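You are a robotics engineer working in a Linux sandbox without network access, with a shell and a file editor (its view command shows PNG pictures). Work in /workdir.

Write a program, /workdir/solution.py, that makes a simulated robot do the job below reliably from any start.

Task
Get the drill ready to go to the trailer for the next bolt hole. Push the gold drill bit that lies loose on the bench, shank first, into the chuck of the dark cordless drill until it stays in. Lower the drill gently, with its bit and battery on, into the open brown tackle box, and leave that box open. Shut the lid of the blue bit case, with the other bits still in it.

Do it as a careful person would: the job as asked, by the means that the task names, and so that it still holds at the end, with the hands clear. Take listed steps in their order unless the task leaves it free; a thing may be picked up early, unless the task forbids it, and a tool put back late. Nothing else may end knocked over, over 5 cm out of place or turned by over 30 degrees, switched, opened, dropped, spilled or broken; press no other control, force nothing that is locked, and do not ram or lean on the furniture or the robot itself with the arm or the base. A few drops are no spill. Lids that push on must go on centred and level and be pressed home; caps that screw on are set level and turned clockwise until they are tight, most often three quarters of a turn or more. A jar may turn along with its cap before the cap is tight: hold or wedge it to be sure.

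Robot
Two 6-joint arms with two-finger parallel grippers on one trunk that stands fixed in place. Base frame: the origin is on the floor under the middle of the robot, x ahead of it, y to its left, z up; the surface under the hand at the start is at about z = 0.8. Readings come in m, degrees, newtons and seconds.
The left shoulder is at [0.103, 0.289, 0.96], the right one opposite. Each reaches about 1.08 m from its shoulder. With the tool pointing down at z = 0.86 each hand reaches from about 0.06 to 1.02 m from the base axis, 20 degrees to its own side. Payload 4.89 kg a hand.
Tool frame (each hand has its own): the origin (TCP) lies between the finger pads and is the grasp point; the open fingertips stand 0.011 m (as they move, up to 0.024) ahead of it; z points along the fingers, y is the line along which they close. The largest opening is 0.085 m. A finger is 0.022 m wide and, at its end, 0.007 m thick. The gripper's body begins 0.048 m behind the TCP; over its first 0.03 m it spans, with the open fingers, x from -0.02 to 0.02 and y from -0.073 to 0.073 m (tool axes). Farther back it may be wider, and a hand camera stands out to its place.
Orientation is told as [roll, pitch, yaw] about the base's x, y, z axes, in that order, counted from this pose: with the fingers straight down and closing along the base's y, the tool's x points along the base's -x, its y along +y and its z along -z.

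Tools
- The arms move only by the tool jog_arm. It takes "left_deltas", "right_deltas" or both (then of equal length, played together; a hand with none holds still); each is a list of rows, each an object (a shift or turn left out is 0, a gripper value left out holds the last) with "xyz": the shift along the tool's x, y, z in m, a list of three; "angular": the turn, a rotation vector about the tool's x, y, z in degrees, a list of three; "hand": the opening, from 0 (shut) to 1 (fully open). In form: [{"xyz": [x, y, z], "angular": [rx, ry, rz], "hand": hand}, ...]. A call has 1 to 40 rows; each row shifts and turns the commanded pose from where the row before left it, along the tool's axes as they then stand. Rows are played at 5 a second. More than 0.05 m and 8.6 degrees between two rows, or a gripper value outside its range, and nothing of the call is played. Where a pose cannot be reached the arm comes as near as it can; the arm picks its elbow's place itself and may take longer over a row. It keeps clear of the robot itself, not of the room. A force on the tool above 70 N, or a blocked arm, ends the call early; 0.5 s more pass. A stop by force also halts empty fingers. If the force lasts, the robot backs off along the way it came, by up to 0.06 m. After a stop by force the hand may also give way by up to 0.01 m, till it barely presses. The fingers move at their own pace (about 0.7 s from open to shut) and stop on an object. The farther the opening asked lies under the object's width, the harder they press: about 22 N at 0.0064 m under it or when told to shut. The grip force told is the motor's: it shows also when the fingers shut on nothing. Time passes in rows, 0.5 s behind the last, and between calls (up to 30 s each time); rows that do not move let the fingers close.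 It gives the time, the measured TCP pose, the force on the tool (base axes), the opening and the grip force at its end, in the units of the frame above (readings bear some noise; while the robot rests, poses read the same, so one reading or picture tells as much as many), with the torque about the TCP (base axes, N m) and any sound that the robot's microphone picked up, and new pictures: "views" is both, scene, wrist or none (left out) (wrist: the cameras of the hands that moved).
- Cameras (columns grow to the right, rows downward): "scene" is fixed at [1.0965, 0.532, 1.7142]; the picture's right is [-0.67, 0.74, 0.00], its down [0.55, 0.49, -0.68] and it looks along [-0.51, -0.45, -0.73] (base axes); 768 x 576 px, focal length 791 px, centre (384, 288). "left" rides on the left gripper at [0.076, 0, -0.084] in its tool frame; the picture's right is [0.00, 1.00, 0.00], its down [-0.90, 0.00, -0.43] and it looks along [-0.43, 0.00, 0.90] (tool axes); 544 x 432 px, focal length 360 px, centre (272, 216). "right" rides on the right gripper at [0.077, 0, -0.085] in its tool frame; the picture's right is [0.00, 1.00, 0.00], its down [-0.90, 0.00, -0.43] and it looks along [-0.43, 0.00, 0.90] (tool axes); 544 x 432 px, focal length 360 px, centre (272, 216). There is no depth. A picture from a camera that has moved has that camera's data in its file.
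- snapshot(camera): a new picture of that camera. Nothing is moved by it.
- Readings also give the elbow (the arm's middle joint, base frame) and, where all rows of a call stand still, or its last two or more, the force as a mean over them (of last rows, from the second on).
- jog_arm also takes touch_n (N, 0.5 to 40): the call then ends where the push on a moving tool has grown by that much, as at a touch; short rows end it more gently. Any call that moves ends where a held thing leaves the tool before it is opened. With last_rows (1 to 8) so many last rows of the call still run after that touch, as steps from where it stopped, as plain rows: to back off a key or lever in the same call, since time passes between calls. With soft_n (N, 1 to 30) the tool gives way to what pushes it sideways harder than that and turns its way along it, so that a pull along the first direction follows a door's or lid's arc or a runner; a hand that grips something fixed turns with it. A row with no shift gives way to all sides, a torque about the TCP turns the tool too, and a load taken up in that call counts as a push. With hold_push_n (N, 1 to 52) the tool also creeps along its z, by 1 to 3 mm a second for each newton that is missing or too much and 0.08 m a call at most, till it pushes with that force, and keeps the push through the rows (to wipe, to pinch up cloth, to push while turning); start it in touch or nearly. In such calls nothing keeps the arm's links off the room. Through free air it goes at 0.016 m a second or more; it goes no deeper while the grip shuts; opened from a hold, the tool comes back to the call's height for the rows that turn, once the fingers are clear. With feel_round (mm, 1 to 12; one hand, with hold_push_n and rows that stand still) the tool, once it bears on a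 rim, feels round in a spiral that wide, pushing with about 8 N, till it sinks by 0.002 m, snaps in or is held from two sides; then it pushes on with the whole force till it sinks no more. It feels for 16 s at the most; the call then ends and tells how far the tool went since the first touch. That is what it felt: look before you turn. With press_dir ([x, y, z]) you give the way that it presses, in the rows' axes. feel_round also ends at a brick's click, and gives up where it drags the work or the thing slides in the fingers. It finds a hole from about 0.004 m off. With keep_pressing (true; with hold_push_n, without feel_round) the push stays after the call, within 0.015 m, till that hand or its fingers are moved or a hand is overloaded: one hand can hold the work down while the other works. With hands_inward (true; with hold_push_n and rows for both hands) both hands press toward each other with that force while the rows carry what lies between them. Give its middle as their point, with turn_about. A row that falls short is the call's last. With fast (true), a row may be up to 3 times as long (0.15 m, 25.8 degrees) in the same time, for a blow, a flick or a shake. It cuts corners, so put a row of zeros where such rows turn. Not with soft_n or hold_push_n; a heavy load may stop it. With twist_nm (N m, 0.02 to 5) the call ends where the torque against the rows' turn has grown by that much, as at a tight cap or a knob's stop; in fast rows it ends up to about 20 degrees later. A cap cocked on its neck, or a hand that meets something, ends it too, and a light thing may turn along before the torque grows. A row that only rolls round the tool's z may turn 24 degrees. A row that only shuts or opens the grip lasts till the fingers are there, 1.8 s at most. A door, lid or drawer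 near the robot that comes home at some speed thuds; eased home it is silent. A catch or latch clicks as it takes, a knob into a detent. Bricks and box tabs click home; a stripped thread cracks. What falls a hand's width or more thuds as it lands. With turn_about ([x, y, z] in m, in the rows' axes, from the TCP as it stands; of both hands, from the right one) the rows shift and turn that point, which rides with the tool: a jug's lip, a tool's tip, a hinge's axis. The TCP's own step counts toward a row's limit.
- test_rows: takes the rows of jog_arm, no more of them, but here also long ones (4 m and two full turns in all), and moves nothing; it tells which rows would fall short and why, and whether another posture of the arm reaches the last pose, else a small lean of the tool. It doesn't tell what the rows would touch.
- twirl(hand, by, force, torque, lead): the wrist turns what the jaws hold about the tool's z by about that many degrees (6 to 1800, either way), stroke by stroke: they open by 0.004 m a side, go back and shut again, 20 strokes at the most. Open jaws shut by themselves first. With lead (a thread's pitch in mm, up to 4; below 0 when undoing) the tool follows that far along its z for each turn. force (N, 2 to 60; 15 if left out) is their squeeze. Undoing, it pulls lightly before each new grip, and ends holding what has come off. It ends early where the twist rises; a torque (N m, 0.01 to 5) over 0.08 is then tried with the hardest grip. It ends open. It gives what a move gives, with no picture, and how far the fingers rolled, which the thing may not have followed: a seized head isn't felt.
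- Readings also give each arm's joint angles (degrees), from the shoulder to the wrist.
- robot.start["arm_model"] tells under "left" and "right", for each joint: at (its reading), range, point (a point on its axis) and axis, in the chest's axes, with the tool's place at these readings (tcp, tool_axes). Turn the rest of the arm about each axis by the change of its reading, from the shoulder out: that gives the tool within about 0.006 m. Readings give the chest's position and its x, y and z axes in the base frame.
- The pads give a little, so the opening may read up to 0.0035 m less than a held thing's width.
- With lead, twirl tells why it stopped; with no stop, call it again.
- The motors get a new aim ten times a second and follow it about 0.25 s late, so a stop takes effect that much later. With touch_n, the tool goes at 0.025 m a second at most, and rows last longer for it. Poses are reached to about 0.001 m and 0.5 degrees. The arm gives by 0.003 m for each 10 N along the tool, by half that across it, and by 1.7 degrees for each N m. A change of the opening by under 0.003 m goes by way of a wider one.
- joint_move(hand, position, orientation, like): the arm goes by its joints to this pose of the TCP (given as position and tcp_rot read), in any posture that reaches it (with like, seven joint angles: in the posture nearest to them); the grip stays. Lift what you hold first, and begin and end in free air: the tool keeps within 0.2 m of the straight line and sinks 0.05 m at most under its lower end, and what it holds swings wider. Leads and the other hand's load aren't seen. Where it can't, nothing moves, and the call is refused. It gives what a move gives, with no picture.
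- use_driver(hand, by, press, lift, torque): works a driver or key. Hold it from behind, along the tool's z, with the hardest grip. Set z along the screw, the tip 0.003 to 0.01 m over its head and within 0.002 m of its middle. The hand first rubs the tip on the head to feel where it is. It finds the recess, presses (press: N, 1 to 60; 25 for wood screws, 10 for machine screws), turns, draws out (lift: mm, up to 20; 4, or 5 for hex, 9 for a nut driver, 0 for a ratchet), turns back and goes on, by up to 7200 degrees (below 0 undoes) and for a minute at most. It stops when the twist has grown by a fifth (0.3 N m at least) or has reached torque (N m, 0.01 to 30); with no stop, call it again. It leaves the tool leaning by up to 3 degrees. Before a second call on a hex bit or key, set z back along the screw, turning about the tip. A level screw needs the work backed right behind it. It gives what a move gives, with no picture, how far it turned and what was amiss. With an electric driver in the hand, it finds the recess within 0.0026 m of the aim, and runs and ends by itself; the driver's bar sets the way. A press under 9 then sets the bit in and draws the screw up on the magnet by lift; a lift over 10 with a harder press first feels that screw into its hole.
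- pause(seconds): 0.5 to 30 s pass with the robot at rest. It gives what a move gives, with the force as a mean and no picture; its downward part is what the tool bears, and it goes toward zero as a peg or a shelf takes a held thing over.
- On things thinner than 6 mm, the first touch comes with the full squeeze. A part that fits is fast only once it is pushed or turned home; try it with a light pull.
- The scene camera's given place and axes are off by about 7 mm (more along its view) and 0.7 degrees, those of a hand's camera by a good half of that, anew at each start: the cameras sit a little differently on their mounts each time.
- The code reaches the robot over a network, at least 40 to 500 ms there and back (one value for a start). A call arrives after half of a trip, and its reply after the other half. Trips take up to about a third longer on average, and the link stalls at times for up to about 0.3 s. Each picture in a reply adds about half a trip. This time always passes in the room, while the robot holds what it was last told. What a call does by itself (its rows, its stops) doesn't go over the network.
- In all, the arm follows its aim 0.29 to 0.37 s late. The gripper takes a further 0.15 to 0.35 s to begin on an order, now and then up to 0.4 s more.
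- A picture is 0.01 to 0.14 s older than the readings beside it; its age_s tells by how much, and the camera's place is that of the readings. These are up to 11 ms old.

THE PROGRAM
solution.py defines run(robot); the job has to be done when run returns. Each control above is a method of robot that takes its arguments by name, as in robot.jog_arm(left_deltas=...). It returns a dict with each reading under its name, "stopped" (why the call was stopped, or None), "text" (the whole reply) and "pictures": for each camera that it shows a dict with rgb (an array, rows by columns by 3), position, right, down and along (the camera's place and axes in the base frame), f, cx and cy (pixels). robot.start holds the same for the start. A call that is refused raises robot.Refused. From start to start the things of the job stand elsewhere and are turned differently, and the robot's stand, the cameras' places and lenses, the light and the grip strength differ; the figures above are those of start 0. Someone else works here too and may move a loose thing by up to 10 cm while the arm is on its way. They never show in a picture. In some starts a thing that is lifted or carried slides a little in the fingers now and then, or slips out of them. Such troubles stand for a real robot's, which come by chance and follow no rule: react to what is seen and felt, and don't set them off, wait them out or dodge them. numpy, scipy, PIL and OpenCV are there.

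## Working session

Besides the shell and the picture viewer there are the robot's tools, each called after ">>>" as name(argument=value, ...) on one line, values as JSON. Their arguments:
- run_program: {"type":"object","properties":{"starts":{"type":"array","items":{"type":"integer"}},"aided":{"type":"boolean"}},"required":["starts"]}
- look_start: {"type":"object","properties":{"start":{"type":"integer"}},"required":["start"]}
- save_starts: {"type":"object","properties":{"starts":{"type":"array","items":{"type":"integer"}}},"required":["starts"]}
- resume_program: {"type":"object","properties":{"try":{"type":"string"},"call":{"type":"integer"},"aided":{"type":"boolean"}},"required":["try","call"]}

Start 0 reads:
time_s: 0.0
left_position: [0.6038, 0.4554, 1.1386]
left_tcp_rot: [0.0, 0.0, 0.0]
left_ft_force: [-0.1, 0.5, -0.3]
left_torque: [-0.01, 0.01, 0.0]
left_gripper_width: 0.0851
left_grip_force: 0.0
left_joint angles: [-18.0, 4.9, 0.0, 85.5, 90.4, 90.0, -18.0]
left_elbow: [0.0969, 0.425, 1.3826]
right_position: [0.4667, -0.0842, 1.1874]
right_tcp_rot: [0.0, 0.0, 0.0]
right_ft_force: [-0.1, 0.2, 0.5]
right_torque: [0.01, 0.04, -0.03]
right_gripper_width: 0.0854
right_grip_force: 0.0
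right_joint angles: [24.8, 2.8, 0.0, 80.6, 83.4, 90.0, 24.8]
right_elbow: [0.0753, -0.4053, 1.3842]
chest position: [0.0002, 0.0001, 0.9598]
chest axes: [[1.0, 0.0, 0.0], [0.0, 1.0, 0.0], [0.0, 0.0, 1.0]]
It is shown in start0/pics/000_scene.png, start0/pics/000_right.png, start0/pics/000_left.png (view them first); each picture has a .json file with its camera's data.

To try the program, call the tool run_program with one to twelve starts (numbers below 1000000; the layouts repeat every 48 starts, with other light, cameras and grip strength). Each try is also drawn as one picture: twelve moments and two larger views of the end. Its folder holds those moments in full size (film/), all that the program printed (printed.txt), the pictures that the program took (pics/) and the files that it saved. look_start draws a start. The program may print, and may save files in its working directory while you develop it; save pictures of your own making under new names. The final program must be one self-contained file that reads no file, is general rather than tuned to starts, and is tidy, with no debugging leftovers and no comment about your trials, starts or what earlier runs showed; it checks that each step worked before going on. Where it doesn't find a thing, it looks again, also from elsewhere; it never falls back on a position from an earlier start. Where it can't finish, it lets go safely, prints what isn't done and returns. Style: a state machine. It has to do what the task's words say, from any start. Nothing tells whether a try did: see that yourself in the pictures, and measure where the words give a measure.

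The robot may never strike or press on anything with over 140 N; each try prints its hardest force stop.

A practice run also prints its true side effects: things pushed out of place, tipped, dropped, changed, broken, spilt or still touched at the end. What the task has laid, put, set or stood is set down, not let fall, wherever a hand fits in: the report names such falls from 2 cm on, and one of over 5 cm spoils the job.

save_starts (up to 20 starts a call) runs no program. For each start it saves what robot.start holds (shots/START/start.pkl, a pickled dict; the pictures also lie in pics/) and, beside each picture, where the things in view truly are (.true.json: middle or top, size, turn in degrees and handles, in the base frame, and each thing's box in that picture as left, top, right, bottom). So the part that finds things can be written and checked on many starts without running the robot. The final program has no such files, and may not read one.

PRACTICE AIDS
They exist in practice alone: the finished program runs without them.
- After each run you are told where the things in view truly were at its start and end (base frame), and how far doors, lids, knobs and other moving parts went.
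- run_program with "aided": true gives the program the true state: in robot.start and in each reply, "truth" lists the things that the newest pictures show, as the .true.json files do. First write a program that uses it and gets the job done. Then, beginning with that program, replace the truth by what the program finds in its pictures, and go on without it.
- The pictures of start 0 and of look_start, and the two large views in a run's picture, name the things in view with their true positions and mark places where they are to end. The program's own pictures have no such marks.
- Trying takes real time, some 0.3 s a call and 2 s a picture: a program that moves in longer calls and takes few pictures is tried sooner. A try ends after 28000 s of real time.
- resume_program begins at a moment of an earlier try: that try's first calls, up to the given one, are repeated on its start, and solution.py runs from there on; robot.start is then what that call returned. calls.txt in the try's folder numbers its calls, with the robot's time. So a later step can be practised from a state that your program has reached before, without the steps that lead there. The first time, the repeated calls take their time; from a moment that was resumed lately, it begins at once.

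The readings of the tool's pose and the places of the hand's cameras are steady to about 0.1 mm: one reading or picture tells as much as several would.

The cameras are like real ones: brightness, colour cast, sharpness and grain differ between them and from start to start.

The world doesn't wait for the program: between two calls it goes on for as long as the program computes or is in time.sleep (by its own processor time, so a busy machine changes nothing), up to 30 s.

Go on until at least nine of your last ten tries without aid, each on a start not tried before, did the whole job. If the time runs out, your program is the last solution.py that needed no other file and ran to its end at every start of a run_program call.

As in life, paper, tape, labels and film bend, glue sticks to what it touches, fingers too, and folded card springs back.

```bash
cd /workdir; ls -laR . | head -50; cat start0/pics/*.json; nproc; free -g; python3 -c "import cv2, numpy, scipy; print(cv2.__version__, numpy.__version__, scipy.__version__)"; python3 --version
```

```text
.:
total 16
drwxr-xr-x  4 agent agent 4096 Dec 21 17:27 .
drwxr-xr-x 22 root  root  4096 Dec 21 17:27 ..
drwxr-xr-x  2 agent agent 4096 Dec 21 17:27 pics
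drwxr-xr-x  3 agent agent 4096 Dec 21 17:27 start0

./pics:
total 8
drwxr-xr-x 2 agent agent 4096 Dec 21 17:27 .
drwxr-xr-x 4 agent agent 4096 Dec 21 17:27 ..

./start0:
total 12
drwxr-xr-x 3 agent agent 4096 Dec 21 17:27 .
drwxr-xr-x 4 agent agent 4096 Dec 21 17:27 ..
drwxr-xr-x 2 agent agent 4096 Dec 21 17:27 pics

./start0/pics:
total 1288
drwxr-xr-x 2 agent agent   4096 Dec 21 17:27 .
drwxr-xr-x 3 agent agent   4096 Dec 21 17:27 ..
-rw-r--r-- 1 agent agent    194 Jan  1  1970 000_left.json
-rw-r--r-- 1 agent agent 328779 Jan  1  1970 000_left.png
-rw-r--r-- 1 agent agent    194 Jan  1  1970 000_right.json
-rw-r--r-- 1 agent agent 310575 Jan  1  1970 000_right.png
-rw-r--r-- 1 agent agent    195 Jan  1  1970 000_scene.json
-rw-r--r-- 1 agent agent 653159 Jan  1  1970 000_scene.png
{"position": [0.5274, 0.4549, 1.2224], "right": [0.0003, 1.0, -0.0007], "down": [0.9028, -0.0, 0.4301], "along": [0.4301, -0.0008, -0.9028], "f": 359.6, "cx": 272.0, "cy": 216.0, "age_s": 0.037}{"position": [0.3906, -0.0848, 1.2722], "right": [0.0002, 1.0, -0.0003], "down": [0.9027, 0.0, 0.4302], "along": [0.4302, -0.0004, -0.9027], "f": 359.6, "cx": 272.0, "cy": 216.0, "age_s": 0.031}{"position": [1.0965, 0.532, 1.7142], "right": [-0.6672, 0.7449, 0.0], "down": [0.5459, 0.489, -0.6803], "along": [-0.5068, -0.4539, -0.7329], "f": 791.3, "cx": 384.0, "cy": 288.0, "age_s": 0.05}2
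               total        used        free      shared  buff/cache   available
Mem:               3           0           3           0           0           3
Swap:              0           0           0
4.12.0 2.3.5 1.16.1
Python 3.13.15
```

View /workdir/start0/pics/000_scene.png

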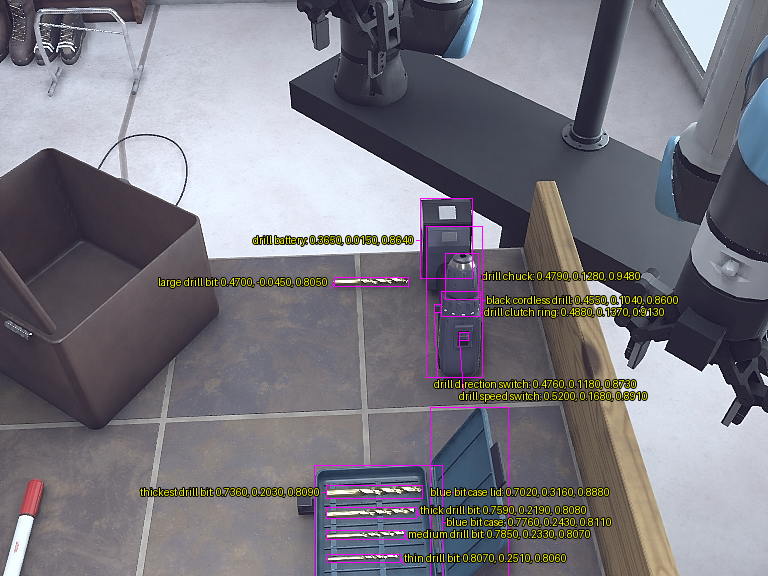

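View /workdir/start0/pics/000_right.png

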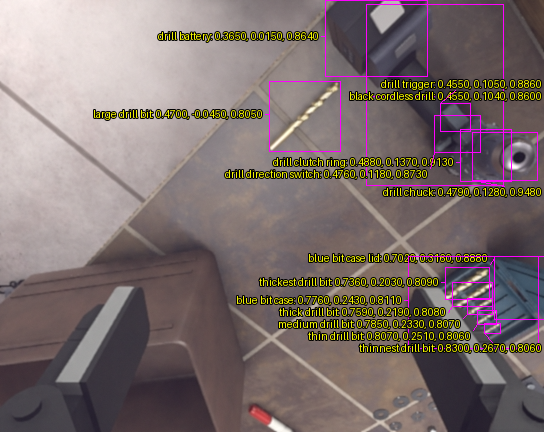

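View /workdir/start0/pics/000_left.png

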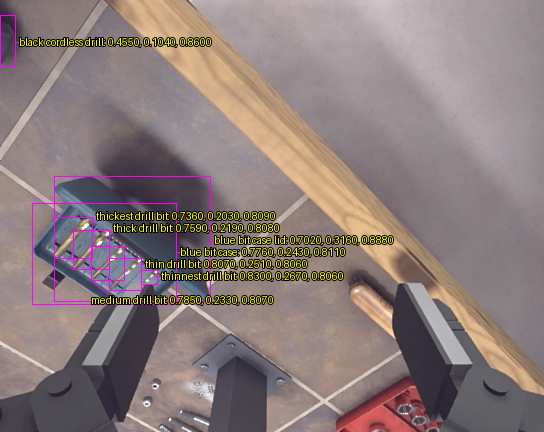

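>>> save_starts(starts=[0,1,2,3,4,5,6,7,8,9,10,11,12,13,14,15,16,17,18,19])

```text
shots/0: start.pkl, pics/000_scene.true.json, pics/000_right.true.json, pics/000_left.true.json
shots/1: start.pkl, pics/000_scene.true.json, pics/000_right.true.json, pics/000_left.true.json
shots/2: start.pkl, pics/000_scene.true.json, pics/000_right.true.json, pics/000_left.true.json
shots/3: start.pkl, pics/000_scene.true.json, pics/000_right.true.json, pics/000_left.true.json
shots/4: start.pkl, pics/000_scene.true.json, pics/000_right.true.json, pics/000_left.true.json
shots/5: start.pkl, pics/000_scene.true.json, pics/000_right.true.json, pics/000_left.true.json
shots/6: start.pkl, pics/000_scene.true.json, pics/000_right.true.json, pics/000_left.true.json
shots/7: start.pkl, pics/000_scene.true.json, pics/000_right.true.json, pics/000_left.true.json
shots/8: start.pkl, pics/000_scene.true.json, pics/000_right.true.json, pics/000_left.true.json
shots/9: start.pkl, pics/000_scene.true.json, pics/000_right.true.json, pics/000_left.true.json
shots/10: start.pkl, pics/000_scene.true.json, pics/000_right.true.json, pics/000_left.true.json
shots/11: start.pkl, pics/000_scene.true.json, pics/000_right.true.json, pics/000_left.true.json
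shots/12: start.pkl, pics/000_scene.true.json, pics/000_right.true.json, pics/000_left.true.json
shots/13: start.pkl, pics/000_scene.true.json, pics/000_right.true.json, pics/000_left.true.json
shots/14: start.pkl, pics/000_scene.true.json, pics/000_right.true.json, pics/000_left.true.json
shots/15: start.pkl, pics/000_scene.true.json, pics/000_right.true.json, pics/000_left.true.json
shots/16: start.pkl, pics/000_scene.true.json, pics/000_right.true.json, pics/000_left.true.json
shots/17: start.pkl, pics/000_scene.true.json, pics/000_right.true.json, pics/000_left.true.json
shots/18: start.pkl, pics/000_scene.true.json, pics/000_right.true.json, pics/000_left.true.json
shots/19: start.pkl, pics/000_scene.true.json, pics/000_right.true.json, pics/000_left.true.json
```

>>> look_start(start=1)

```text
time_s: 0.0
left_position: [0.5994, 0.4434, 1.1191]
left_tcp_rot: [0.0, 0.0, 0.0]
left_ft_force: [1.1, 1.3, 0.8]
left_torque: [0.0, -0.01, 0.01]
left_gripper_width: 0.0853
left_grip_force: 0.0
left_joint angles: [-16.9, 4.3, 0.0, 89.0, 93.3, 90.0, -16.9]
left_elbow: [0.0933, 0.4235, 1.3859]
right_position: [0.471, -0.0557, 1.1545]
right_tcp_rot: [0.0, 0.0, 0.0]
right_ft_force: [0.1, 0.5, 0.8]
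right_torque: [-0.02, 0.05, 0.02]
right_gripper_width: 0.0853
right_grip_force: 0.0
right_joint angles: [27.4, 5.5, 0.0, 82.5, 88.0, 90.0, 27.4]
right_elbow: [0.0919, -0.3936, 1.3821]
chest position: [0.0001, -0.0, 0.9601]
chest axes: [[1.0, 0.0, 0.0], [0.0, 1.0, 0.0], [0.0, 0.0, 1.0]]
pictures: runs/002_start1/pics/000_scene.png, runs/002_start1/pics/000_right.png, runs/002_start1/pics/000_left.png
```

```bash
cd /workdir; ls shots/0 shots/0/pics; python3 -c "
import json
for c in ['scene']:
    d=json.load(open(f'shots/0/pics/000_{c}.true.json'))
    print(type(d))
    for t in (d if isinstance(d,list) else d.items()): print(t)
"
python3 -c "
import pickle
d=pickle.load(open('shots/0/start.pkl','rb'))
for k,v in d.items():
    if k=='pictures':
        for c,p in v.items(): print(c,{a:(b.shape if hasattr(b,'shape') and b.size>10 else b) for a,b in p.items()})
    else: print(k,':',v)
"
```

```text
shots/0:
pics
start.pkl

shots/0/pics:
000_left.json
000_left.png
000_left.true.json
000_right.json
000_right.png
000_right.true.json
000_scene.json
000_scene.png
000_scene.true.json
<class 'dict'>
('time_s', 0.0)
('things', [{'name': 'drill chuck', 'centre': [0.479, 0.128, 0.948], 'moves': 'turns', 'axis': [-0.23, -0.23, 0.95], 'pivot': [0.473, 0.122, 0.976], 'now': -0.0, 'shut_open': [0.0, 360.0], 'box': [445, 253, 478, 299]}, {'name': 'black cordless drill', 'centre': [0.455, 0.104, 0.86], 'size': [0.062, 0.184, 0.156], 'yaw': -45.0, 'tilt': 19, 'foot_top_z': [0.756, 0.963], 'box': [426, 226, 482, 377]}, {'name': 'blue bit case lid', 'centre': [0.702, 0.316, 0.888], 'handles': [[0.683, 0.335, 0.959]], 'moves': 'turns', 'axis': [-0.71, -0.71, 0.0], 'pivot': [0.726, 0.292, 0.82], 'now': 112.0, 'shut_open': [0.0, 112.0], 'box': [430, 407, 508, 576]}, {'name': 'drill clutch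 ring', 'centre': [0.488, 0.137, 0.913], 'handles': [[0.488, 0.136, 0.913]], 'moves': 'turns', 'axis': [-0.23, -0.23, 0.95], 'pivot': [0.488, 0.136, 0.913], 'now': 0.0, 'shut_open': [0.0, 120.0], 'box': [441, 291, 480, 316]}, {'name': 'drill trigger', 'centre': [0.455, 0.105, 0.886], 'handles': [[0.454, 0.103, 0.893]], 'moves': 'slides', 'axis': [0.23, 0.23, -0.95], 'now': -0.0, 'shut_open': [0.0, 0.008]}, {'name': 'drill battery', 'centre': [0.365, 0.015, 0.864], 'size': [0.074, 0.051, 0.117], 'yaw': -45.0, 'tilt': 19, 'foot_top_z': [0.8, 0.927], 'box': [420, 198, 472, 278]}, {'name': 'drill direction switch', 'centre': [0.476, 0.118, 0.873], 'handles': [[0.457, 0.136, 0.873]], 'moves': 'slides', 'axis': [0.7, -0.71, 0.0], 'now': 0.005, 'shut_open': [-0.005, 0.005], 'box': [434, 304, 441, 312]}, {'name': 'large drill bit', 'centre': [0.47, -0.045, 0.805], 'size': [0.009, 0.009, 0.116], 'yaw': -135.0, 'tilt': 90, 'foot_top_z': [0.8, 0.809], 'box': [334, 277, 408, 286]}, {'name': 'drill speed switch', 'centre': [0.52, 0.168, 0.891], 'handles': [[0.521, 0.17, 0.892]], 'moves': 'slides', 'axis': [0.23, 0.23, -0.95], 'now': 0.0, 'shut_open': [0.0, 0.01], 'box': [459, 332, 468, 340]}, {'name': 'blue bit case', 'centre': [0.776, 0.243, 0.811], 'size': [0.17, 0.146, 0.023], 'yaw': -135.0, 'tilt': 0, 'foot_top_z': [0.8, 0.823], 'box': [314, 465, 442, 576]}, {'name': 'thick drill bit', 'centre': [0.759, 0.219, 0.808], 'size': [0.008, 0.008, 0.11], 'yaw': -135.0, 'tilt': 90, 'foot_top_z': [0.804, 0.812], 'box': [326, 507, 416, 518]}, {'name': 'thickest drill bit', 'centre': [0.736, 0.203, 0.809], 'size': [0.01, 0.01, 0.12], 'yaw': -135.0, 'tilt': 90, 'foot_top_z': [0.804, 0.814], 'box': [326, 485, 422, 498]}, {'name': 'medium drill bit', 'centre': [0.785, 0.233, 0.807], 'size': [0.006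, 0.006, 0.094], 'yaw': -135.0, 'tilt': 90, 'foot_top_z': [0.804, 0.81], 'box': [326, 530, 404, 539]}, {'name': 'thin drill bit', 'centre': [0.807, 0.251, 0.806], 'size': [0.005, 0.005, 0.087], 'yaw': -135.0, 'tilt': 90, 'foot_top_z': [0.804, 0.809], 'box': [327, 554, 400, 562]}, {'name': 'thinnest drill bit', 'centre': [0.83, 0.267, 0.806], 'size': [0.004, 0.004, 0.077], 'yaw': -135.0, 'tilt': 90, 'foot_top_z': [0.804, 0.808]}])
stopped : None
text : time_s: 0.0
left_position: [0.6038, 0.4554, 1.1386]
left_tcp_rot: [0.0, 0.0, 0.0]
left_ft_force: [-0.1, 0.5, -0.3]
left_torque: [-0.01, 0.01, 0.0]
left_gripper_width: 0.0851
left_grip_force: 0.0
left_joint angles: [-18.0, 4.9, 0.0, 85.5, 90.4, 90.0, -18.0]
left_elbow: [0.0969, 0.425, 1.3826]
right_position: [0.4667, -0.0842, 1.1874]
right_tcp_rot: [0.0, 0.0, 0.0]
right_ft_force: [-0.1, 0.2, 0.5]
right_torque: [0.01, 0.04, -0.03]
right_gripper_width: 0.0854
right_grip_force: 0.0
right_joint angles: [24.8, 2.8, 0.0, 80.6, 83.4, 90.0, 24.8]
right_elbow: [0.0753, -0.4053, 1.3842]
chest position: [0.0002, 0.0001, 0.9598]
chest axes: [[1.0, 0.0, 0.0], [0.0, 1.0, 0.0], [0.0, 0.0, 1.0]]
time_s : 0.0
left_position : [0.6038, 0.4554, 1.1386]
left_tcp_rot : [0.0, 0.0, 0.0]
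left_ft_force : [-0.1, 0.5, -0.3]
left_torque : [-0.01, 0.01, 0.0]
left_gripper_width : 0.0851
left_grip_force : 0.0
left_joint angles : [-18.0, 4.9, 0.0, 85.5, 90.4, 90.0, -18.0]
left_elbow : [0.0969, 0.425, 1.3826]
right_position : [0.4667, -0.0842, 1.1874]
right_tcp_rot : [0.0, 0.0, 0.0]
right_ft_force : [-0.1, 0.2, 0.5]
right_torque : [0.01, 0.04, -0.03]
right_gripper_width : 0.0854
right_grip_force : 0.0
right_joint angles : [24.8, 2.8, 0.0, 80.6, 83.4, 90.0, 24.8]
right_elbow : [0.0753, -0.4053, 1.3842]
chest position : [0.0002, 0.0001, 0.9598]
chest axes : [[1.0, 0.0, 0.0], [0.0, 1.0, 0.0], [0.0, 0.0, 1.0]]
scene {'position': array([1.0965, 0.532 , 1.7142]), 'right': array([-0.6672,  0.7449,  0.    ]), 'down': array([ 0.5459,  0.489 , -0.6803]), 'along': array([-0.5068, -0.4539, -0.7329]), 'f': 791.3, 'cx': 384.0, 'cy': 288.0, 'age_s': 0.05, 'rgb': (576, 768, 3)}
right {'position': array([ 0.3906, -0.0848,  1.2722]), 'right': array([ 2.e-04,  1.e+00, -3.e-04]), 'down': array([0.9027, 0.    , 0.4302]), 'along': array([ 4.302e-01, -4.000e-04, -9.027e-01]), 'f': 359.6, 'cx': 272.0, 'cy': 216.0, 'age_s': 0.031, 'rgb': (432, 544, 3)}
left {'position': array([0.5274, 0.4549, 1.2224]), 'right': array([ 3.e-04,  1.e+00, -7.e-04]), 'down': array([ 0.9028, -0.    ,  0.4301]), 'along': array([ 4.301e-01, -8.000e-04, -9.028e-01]), 'f': 359.6, 'cx': 272.0, 'cy': 216.0, 'age_s': 0.037, 'rgb': (432, 544, 3)}
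arm_model : {'left': {'at': [-17.97, 4.9, 0.0, 85.54, 90.43, 90.0, -17.98], 'range': [[-170.0, 170.0], [-95.0, 112.0], [0.0, 0.0], [2.0, 164.0], [-66.0, 273.0], [-170.0, 170.0], [-175.0, 175.0]], 'point': [[0.06, 0.42, 0.0], [0.1026, 0.2887, 0.0], [0.1026, 0.2887, 0.0], [0.0967, 0.4245, 0.4234], [0.4695, 0.5455, 0.4205], [0.5087, 0.4247, 0.4205], [0.6038, 0.4555, 0.3205]], 'axis': [[0.0, 0.0, -1.0], [-0.3086, 0.9512, 0.0], [0.0, 0.0, 0.0], [-0.3086, 0.9512, 0.0], [0.3086, -0.9512, 0.0], [0.9512, 0.3086, 0.0], [0.0, 0.0001, 1.0]], 'slides': [False, False, False, False, False, False, False], 'tcp': [0.6038, 0.4555, 0.1784], 'tool_axes': [[-1.0, 0.0, 0.0], [0.0, 1.0, -0.0001], [0.0, -0.0001, -1.0]]}, 'right': {'at': [24.83, 2.8, 0.0, 80.57, 83.38, 90.0, 24.82], 'range': [[-170.0, 170.0], [-95.0, 112.0], [0.0, 0.0], [2.0, 164.0], [-66.0, 273.0], [-170.0, 170.0], [-175.0, 175.0]], 'point': [[0.06, -0.42, 0.0], [0.0021, -0.2948, 0.0], [0.0021, -0.2948, 0.0], [0.0759, -0.4049, 0.4245], [0.4293, -0.2414, 0.4697], [0.376, -0.1262, 0.4697], [0.4668, -0.0842, 0.3697]], 'axis': [[0.0, 0.0, 1.0], [-0.4199, 0.9076, 0.0], [0.0, 0.0, 0.0], [-0.4199, 0.9076, 0.0], [0.4199, -0.9076, 0.0], [-0.9076, -0.4199, -0.0001], [0.0001, 0.0001, -1.0]], 'slides': [False, False, False, False, False, False, False], 'tcp': [0.4668, -0.0842, 0.2277], 'tool_axes': [[-1.0, -0.0001, -0.0001], [-0.0001, 1.0, 0.0001], [0.0001, 0.0001, -1.0]]}}
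```

>>> save_starts(starts=[20,21,22,23,24,25,26,27,28,29,30,31,32,33,34,35,36,37,38,39])

```text
shots/20: start.pkl, pics/000_scene.true.json, pics/000_right.true.json, pics/000_left.true.json
shots/21: start.pkl, pics/000_scene.true.json, pics/000_right.true.json, pics/000_left.true.json
shots/22: start.pkl, pics/000_scene.true.json, pics/000_right.true.json, pics/000_left.true.json
shots/23: start.pkl, pics/000_scene.true.json, pics/000_right.true.json, pics/000_left.true.json
shots/24: start.pkl, pics/000_scene.true.json, pics/000_right.true.json, pics/000_left.true.json
shots/25: start.pkl, pics/000_scene.true.json, pics/000_right.true.json, pics/000_left.true.json
shots/26: start.pkl, pics/000_scene.true.json, pics/000_right.true.json, pics/000_left.true.json
shots/27: start.pkl, pics/000_scene.true.json, pics/000_right.true.json, pics/000_left.true.json
shots/28: start.pkl, pics/000_scene.true.json, pics/000_right.true.json, pics/000_left.true.json
shots/29: start.pkl, pics/000_scene.true.json, pics/000_right.true.json, pics/000_left.true.json
shots/30: start.pkl, pics/000_scene.true.json, pics/000_right.true.json, pics/000_left.true.json
shots/31: start.pkl, pics/000_scene.true.json, pics/000_right.true.json, pics/000_left.true.json
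shots/32: start.pkl, pics/000_scene.true.json, pics/000_right.true.json, pics/000_left.true.json
shots/33: start.pkl, pics/000_scene.true.json, pics/000_right.true.json, pics/000_left.true.json
shots/34: start.pkl, pics/000_scene.true.json, pics/000_right.true.json, pics/000_left.true.json
shots/35: start.pkl, pics/000_scene.true.json, pics/000_right.true.json, pics/000_left.true.json
shots/36: start.pkl, pics/000_scene.true.json, pics/000_right.true.json, pics/000_left.true.json
shots/37: start.pkl, pics/000_scene.true.json, pics/000_right.true.json, pics/000_left.true.json
shots/38: start.pkl, pics/000_scene.true.json, pics/000_right.true.json, pics/000_left.true.json
shots/39: start.pkl, pics/000_scene.true.json, pics/000_right.true.json, pics/000_left.true.json
```

```bash
cd /workdir; mkdir -p tools tmp; cat > tools/montage.py <<'EOF'
import sys, cv2, numpy as np
def montage(files, out, cols, scale=1.0, labels=None):
    ims=[cv2.imread(f) if isinstance(f,str) else f for f in files]
    ims=[cv2.resize(i,None,fx=scale,fy=scale,interpolation=cv2.INTER_AREA if scale<1 else cv2.INTER_CUBIC) for i in ims]
    h=max(i.shape[0] for i in ims); w=max(i.shape[1] for i in ims)
    rows=(len(ims)+cols-1)//cols
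    M=np.zeros((rows*h,cols*w,3),np.uint8)
    for k,i in enumerate(ims):
        i=i.copy()
        if labels: cv2.putText(i,str(labels[k]),(5,22),cv2.FONT_HERSHEY_SIMPLEX,0.7,(0,255,255),2)
        M[(k//cols)*h:(k//cols)*h+i.shape[0],(k%cols)*w:(k%cols)*w+i.shape[1]]=i
    cv2.imwrite(out,M)
if __name__=='__main__':
    out=sys.argv[1]; cols=int(sys.argv[2]); sc=float(sys.argv[3])
    montage(sys.argv[4:],out,cols,sc,[f.split('/')[-1][:-4] for f in sys.argv[4:]])
EOF
python3 -c "
import sys; sys.path.insert(0,'tools')
from montage import montage
for a in range(0,40,12):
    r=list(range(a,min(a+12,40)))
    montage([f'shots/{i}/pics/000_scene.png' for i in r],f'tmp/m{a}.png',4,0.62,r)
"
```

```text
(no output)
```

View /workdir/tmp/m0.png

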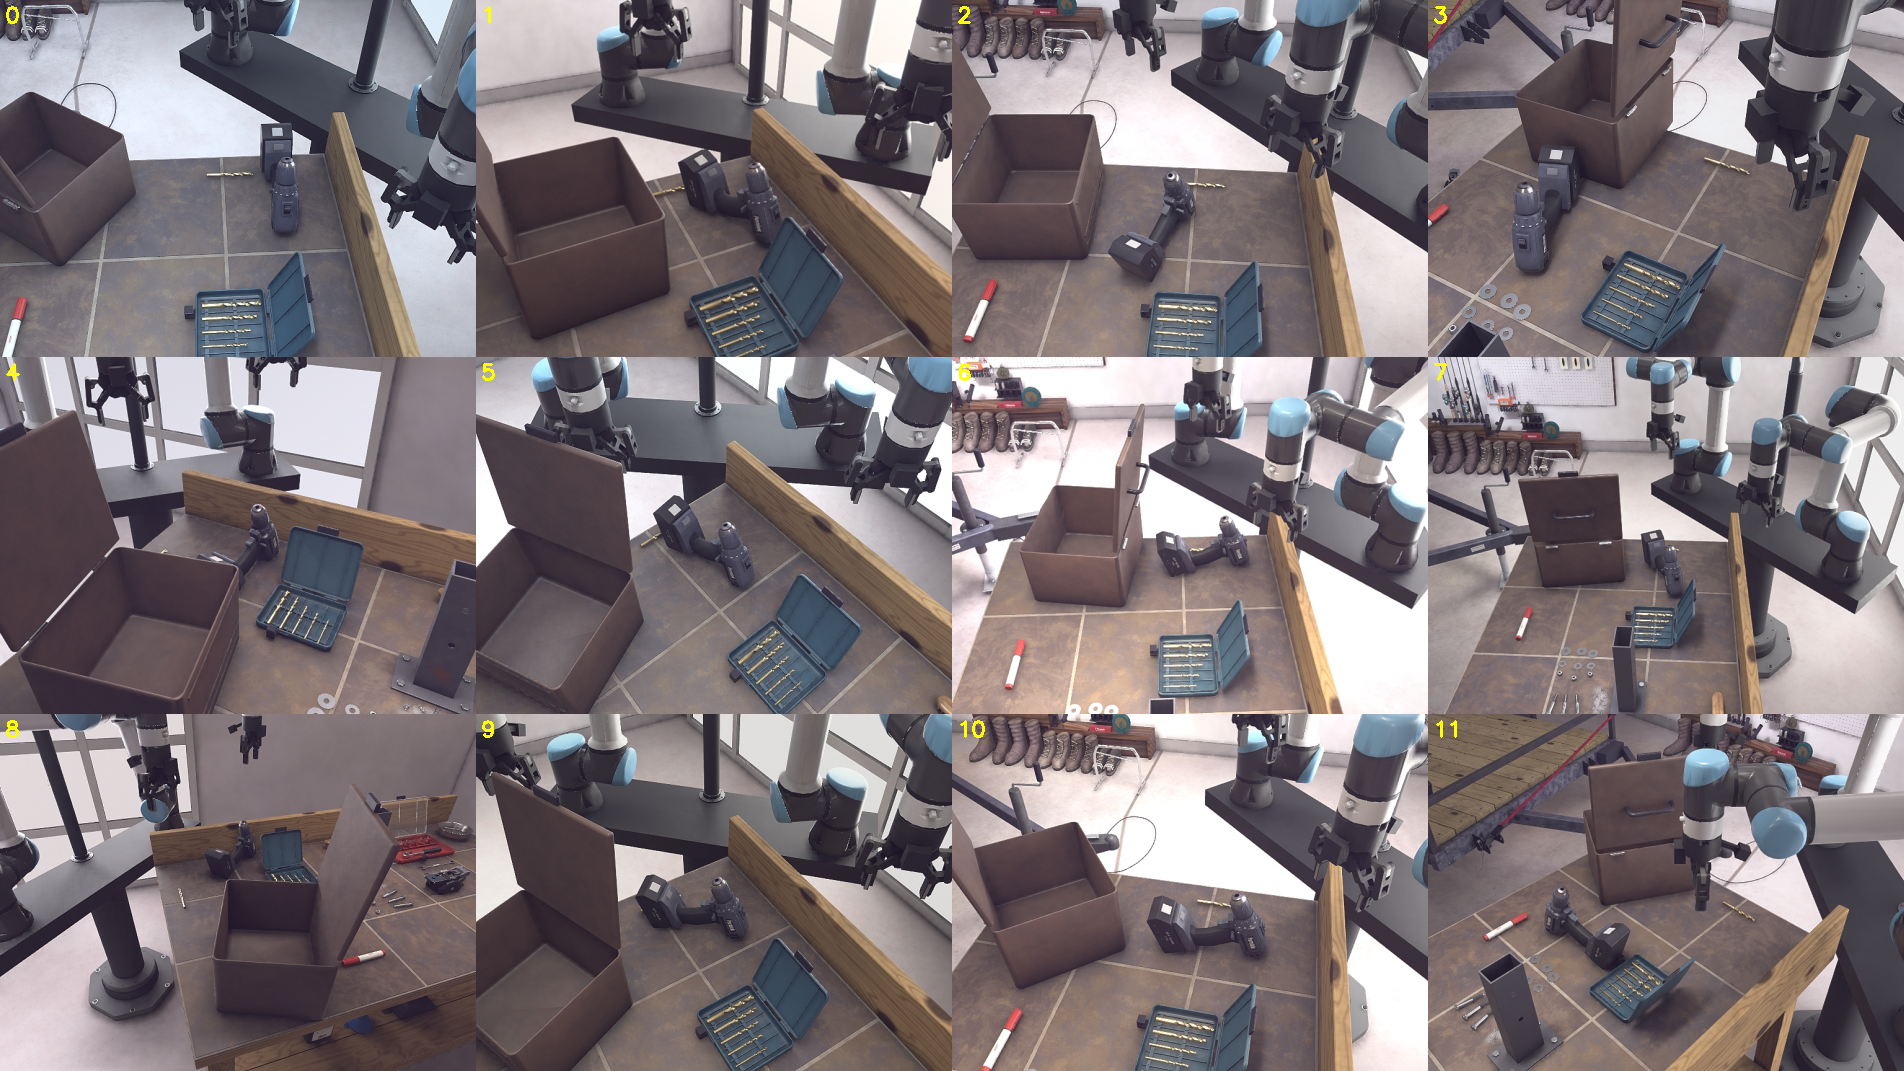

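View /workdir/tmp/m12.png

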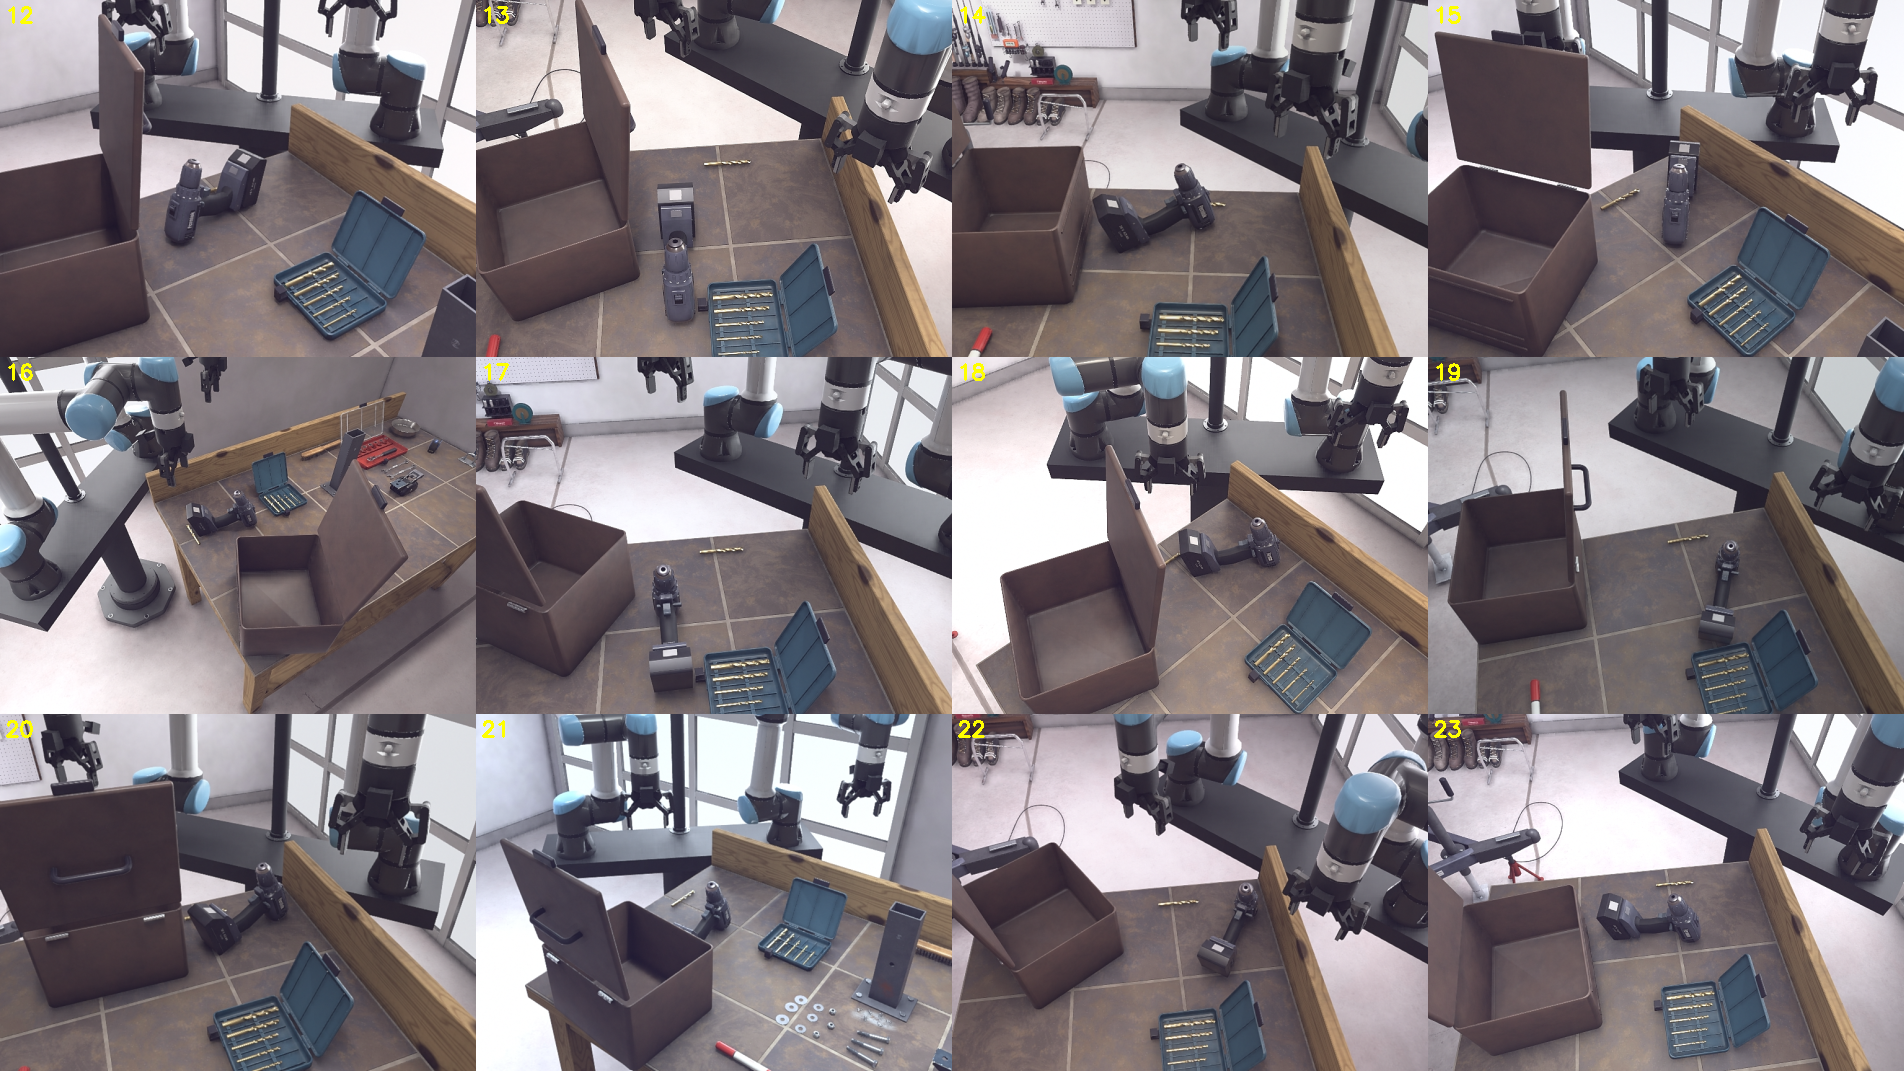

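```bash
cd /workdir; cat > tools/truth.py <<'EOF'
import json,pickle,numpy as np
def things(s):
    T={}
    for c in ['left','right','scene']:
        for t in json.load(open(f'/workdir/shots/{s}/pics/000_{c}.true.json'))['things']:
            T.setdefault(t['name'],t)
    return T
def start(s): return pickle.load(open(f'/workdir/shots/{s}/start.pkl','rb'))
EOF
python3 -c "
import sys; sys.path.insert(0,'tools')
from truth import *
names=set()
for s in range(40): names|=set(things(s))
print(names)
for n in sorted(names):
    for s in range(40):
        T=things(s)
        if n in T and n not in things(0): print(s,T[n]); break
for s in range(40):
    T=things(s); d=start(s)
    def f(n):
        if n not in T: return '--'.ljust(26)
        t=T[n]; return '%5.2f %5.2f %5.3f y%5.0f'%(*t['centre'],t.get('yaw',0))
    print(s,'D',f('black cordless drill'),'|b',f('large drill bit'),'|C',f('blue bit case'),'|B',f('brown tackle box'))
"
```

```text
{'large drill bit', 'blue bit case latch', 'thinnest drill bit', 'drill direction switch', 'tackle box', 'blue bit case', 'black cordless drill', 'brown tackle box', 'thin drill bit', 'drill speed switch', 'thick drill bit', 'tackle box lid', 'drill battery', 'medium drill bit', 'drill chuck', 'drill trigger', 'thickest drill bit', 'drill clutch ring', 'blue bit case lid'}
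3 {'name': 'blue bit case latch', 'centre': [0.809, 0.226, 0.818], 'handles': [[0.814, 0.221, 0.82]], 'moves': 'slides', 'axis': [0.71, 0.71, 0.0], 'now': 0.0, 'shut_open': [0.0, 0.022], 'box': [124, 260, 145, 282]}
1 {'name': 'brown tackle box', 'centre': [0.75, -0.106, 0.895], 'size': [0.268, 0.3, 0.19], 'yaw': -43.0, 'tilt': 0, 'foot_top_z': [0.8, 0.99]}
1 {'name': 'tackle box', 'top': [0.747, -0.103, 0.804], 'size': [0.22, 0.26], 'yaw': -43.0}
1 {'name': 'tackle box lid', 'centre': [0.85, -0.201, 1.136], 'handles': [[0.863, -0.214, 1.273]], 'moves': 'turns', 'axis': [0.69, 0.73, 0.0], 'pivot': [0.841, -0.193, 1.005], 'now': 98.0, 'shut_open': [0.0, 98.0]}
0 D  0.46  0.10 0.860 y  -45 |b  0.47 -0.04 0.805 y -135 |C  0.78  0.24 0.811 y -135 |B --                        
1 D  0.52  0.15 0.860 y  -23 |b  0.47 -0.04 0.805 y -135 |C  0.78  0.24 0.811 y -135 |B  0.75 -0.11 0.895 y  -43
2 D  0.64  0.02 0.860 y  111 |b  0.47 -0.04 0.805 y -135 |C  0.78  0.24 0.811 y -135 |B  0.83 -0.24 0.895 y  -41
3 D  0.91  0.10 0.860 y  -26 |b --                         |C  0.78  0.31 0.811 y -135 |B  0.72 -0.17 0.895 y  137
4 D  0.65  0.19 0.860 y   35 |b  0.54 -0.04 0.805 y -135 |C --                         |B --                        
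5 D  0.52  0.09 0.860 y  -33 |b  0.45 -0.07 0.805 y -134 |C  0.78  0.24 0.811 y -135 |B  0.76 -0.24 0.895 y  161
6 D  0.46  0.05 0.860 y   50 |b  0.47 -0.04 0.805 y -135 |C  0.78  0.24 0.811 y -135 |B --                        
7 D  0.58  0.02 0.860 y  -20 |b  0.47 -0.12 0.805 y -135 |C --                         |B --                        
8 D  0.54  0.27 0.860 y   -9 |b  0.47 -0.04 0.805 y -135 |C --                         |B --                        
9 D  0.48  0.13 0.860 y   -1 |b --                         |C  0.74  0.28 0.811 y -135 |B  0.79 -0.16 0.895 y  158
10 D  0.55  0.07 0.860 y   48 |b  0.47 -0.04 0.805 y -135 |C  0.78  0.24 0.811 y -135 |B --                        
11 D  0.90  0.10 0.860 y -127 |b  0.43 -0.01 0.805 y -135 |C  0.74  0.28 0.811 y -135 |B  0.73 -0.20 0.895 y  105
12 D  0.65 -0.01 0.860 y -119 |b  0.51 -0.01 0.805 y -135 |C --                         |B --                        
13 D  0.78  0.08 0.860 y  -46 |b  0.47 -0.04 0.805 y -135 |C  0.77  0.25 0.811 y -136 |B --                        
14 D  0.63 -0.06 0.860 y   67 |b  0.51 -0.08 0.805 y -135 |C  0.81  0.21 0.811 y -135 |B --                        
15 D  0.52  0.10 0.860 y  -92 |b  0.47 -0.04 0.805 y -135 |C  0.78  0.24 0.811 y -135 |B  0.76 -0.23 0.895 y  166
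16 D  0.64  0.01 0.860 y  -65 |b  0.51 -0.08 0.805 y -135 |C --                         |B --                        
17 D  0.80  0.00 0.860 y  135 |b  0.51 -0.08 0.805 y -135 |C  0.81  0.21 0.811 y -135 |B --                        
18 D  0.52  0.09 0.860 y    9 |b  0.51 -0.08 0.805 y -135 |C --                         |B  0.80 -0.27 0.895 y  116
19 D  0.58  0.12 0.860 y  109 |b  0.47 -0.04 0.805 y -135 |C  0.78  0.24 0.811 y -135 |B --                        
20 D  0.43  0.12 0.860 y   62 |b --                         |C  0.74  0.28 0.811 y -135 |B  0.66 -0.13 0.895 y   43
21 D  0.69 -0.00 0.860 y   46 |b  0.47 -0.04 0.805 y -135 |C  0.78  0.24 0.811 y -135 |B  0.95 -0.22 0.895 y  -50
22 D  0.46  0.07 0.860 y  100 |b  0.47 -0.12 0.805 y -135 |C  0.78  0.17 0.811 y -135 |B  0.78 -0.30 0.895 y  -12
23 D  0.67  0.07 0.860 y   31 |b  0.51 -0.01 0.805 y -135 |C --                         |B --                        
24 D  0.54  0.19 0.860 y  109 |b  0.47 -0.04 0.805 y -135 |C --                         |B --                        
25 D  0.70  0.02 0.832 y -140 |b  0.47 -0.04 0.805 y -135 |C  0.78  0.24 0.811 y -135 |B  0.83 -0.24 0.895 y  -89
26 D  0.48  0.22 0.860 y   20 |b  0.47  0.03 0.805 y -135 |C --                         |B  0.69 -0.11 0.895 y  134
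27 D  0.55  0.16 0.860 y  136 |b  0.47  0.03 0.805 y -135 |C --                         |B  0.77 -0.13 0.895 y  139
28 D  0.61  0.12 0.832 y -175 |b --                         |C --                         |B  0.78 -0.16 0.895 y  120
29 D  0.51  0.24 0.860 y  -30 |b  0.51 -0.01 0.805 y -135 |C --                         |B --                        
30 D  0.60  0.15 0.832 y  157 |b  0.54 -0.04 0.805 y -135 |C --                         |B --                        
31 D  0.54  0.06 0.860 y  151 |b  0.47 -0.12 0.805 y -135 |C  0.78  0.17 0.811 y -138 |B --                        
32 D  0.54  0.11 0.860 y  145 |b --                         |C  0.74  0.28 0.811 y -135 |B  0.66 -0.13 0.895 y -136
33 D  0.65  0.04 0.832 y -154 |b  0.51 -0.08 0.805 y -135 |C --                         |B  0.76 -0.23 0.895 y  178
34 D  0.70 -0.03 0.860 y  155 |b  0.51 -0.08 0.805 y -135 |C  0.81  0.21 0.811 y -135 |B  0.88 -0.31 0.895 y  -69
35 D  0.43  0.05 0.860 y  138 |b  0.47 -0.04 0.805 y -135 |C  0.78  0.24 0.811 y -135 |B --                        
36 D  0.58 -0.03 0.860 y -114 |b  0.47 -0.04 0.805 y -135 |C --                         |B --                        
37 D  0.62 -0.03 0.860 y   87 |b  0.47 -0.12 0.805 y -135 |C  0.78  0.17 0.811 y -135 |B  0.80 -0.28 0.895 y  -67
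38 D  0.69 -0.10 0.860 y  -43 |b  0.47 -0.12 0.805 y -135 |C --                         |B --                        
39 D  0.67  0.03 0.860 y  -77 |b  0.47 -0.04 0.805 y -135 |C --                         |B --                        
```

View /workdir/tmp/m24.png

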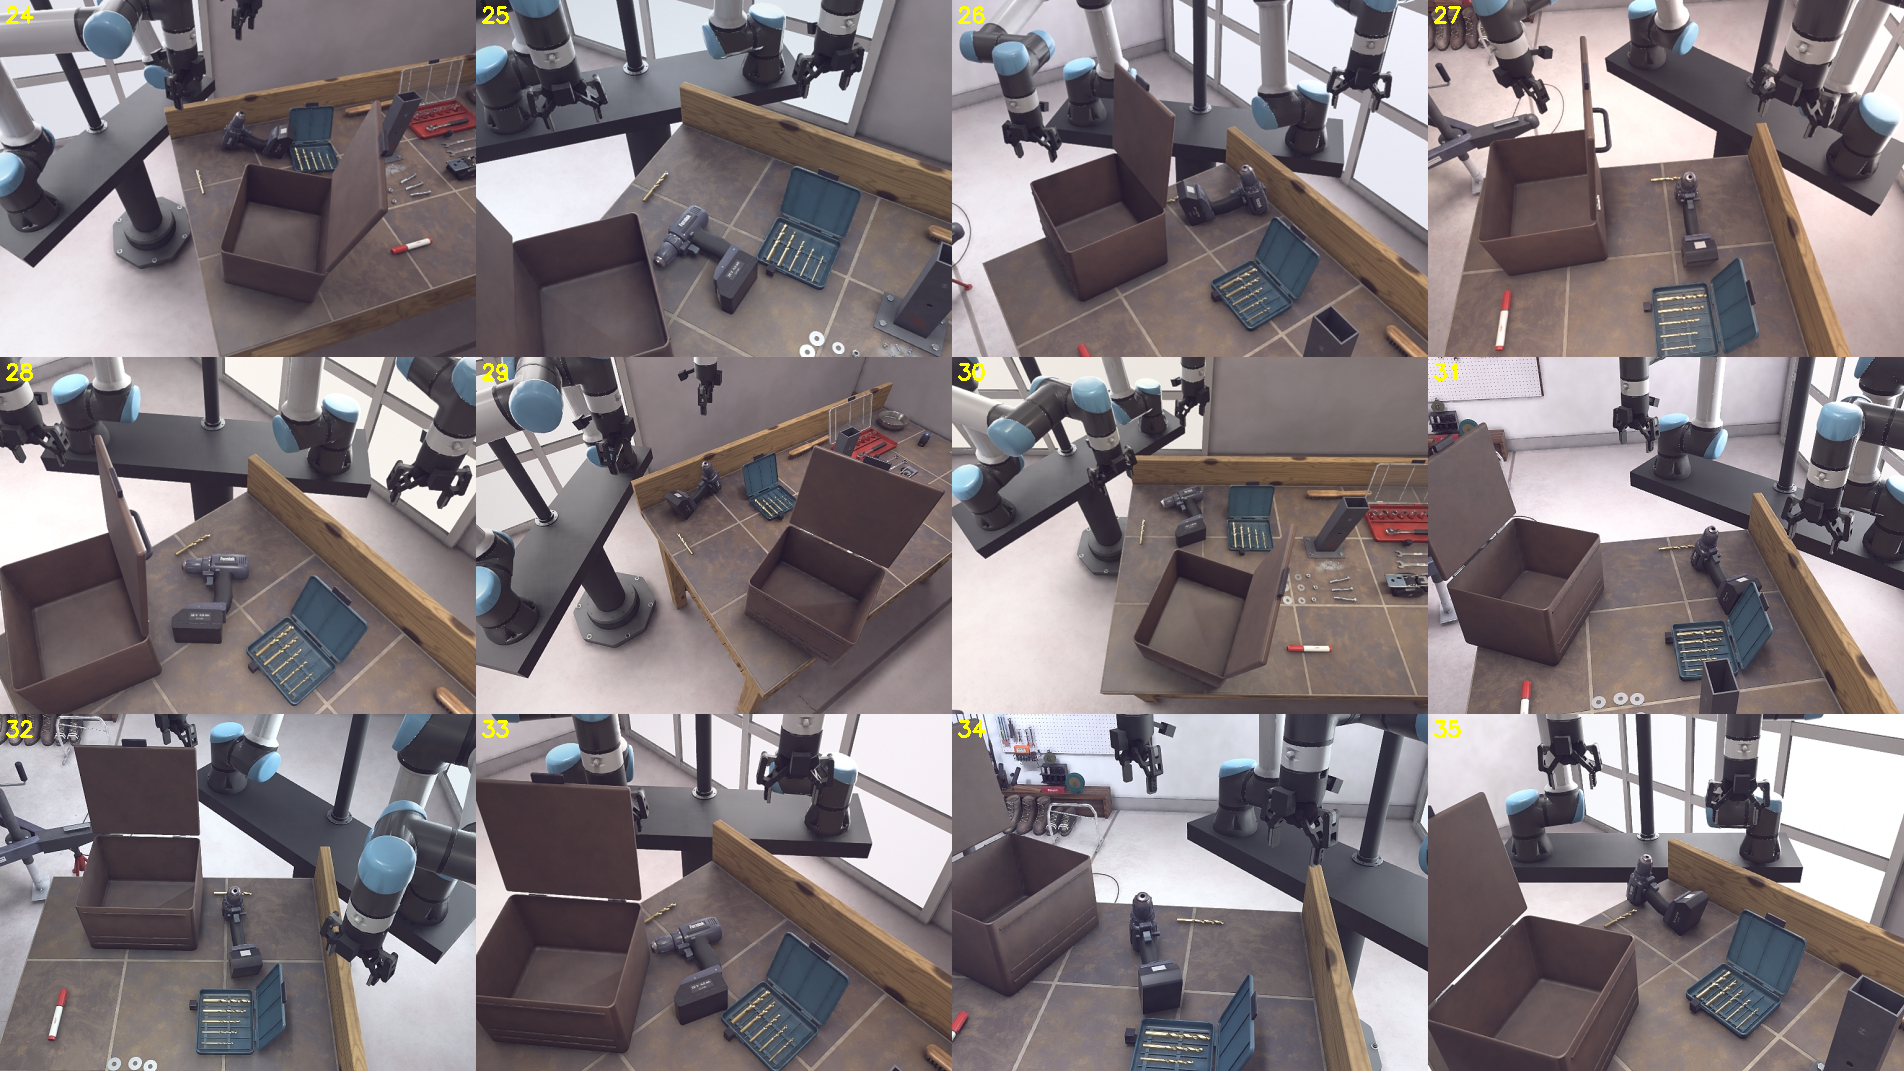

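>>> save_starts(starts=[40,41,42,43,44,45,46,47])

```text
shots/40: start.pkl, pics/000_scene.true.json, pics/000_right.true.json, pics/000_left.true.json
shots/41: start.pkl, pics/000_scene.true.json, pics/000_right.true.json, pics/000_left.true.json
shots/42: start.pkl, pics/000_scene.true.json, pics/000_right.true.json, pics/000_left.true.json
shots/43: start.pkl, pics/000_scene.true.json, pics/000_right.true.json, pics/000_left.true.json
shots/44: start.pkl, pics/000_scene.true.json, pics/000_right.true.json, pics/000_left.true.json
shots/45: start.pkl, pics/000_scene.true.json, pics/000_right.true.json, pics/000_left.true.json
shots/46: start.pkl, pics/000_scene.true.json, pics/000_right.true.json, pics/000_left.true.json
shots/47: start.pkl, pics/000_scene.true.json, pics/000_right.true.json, pics/000_left.true.json
```

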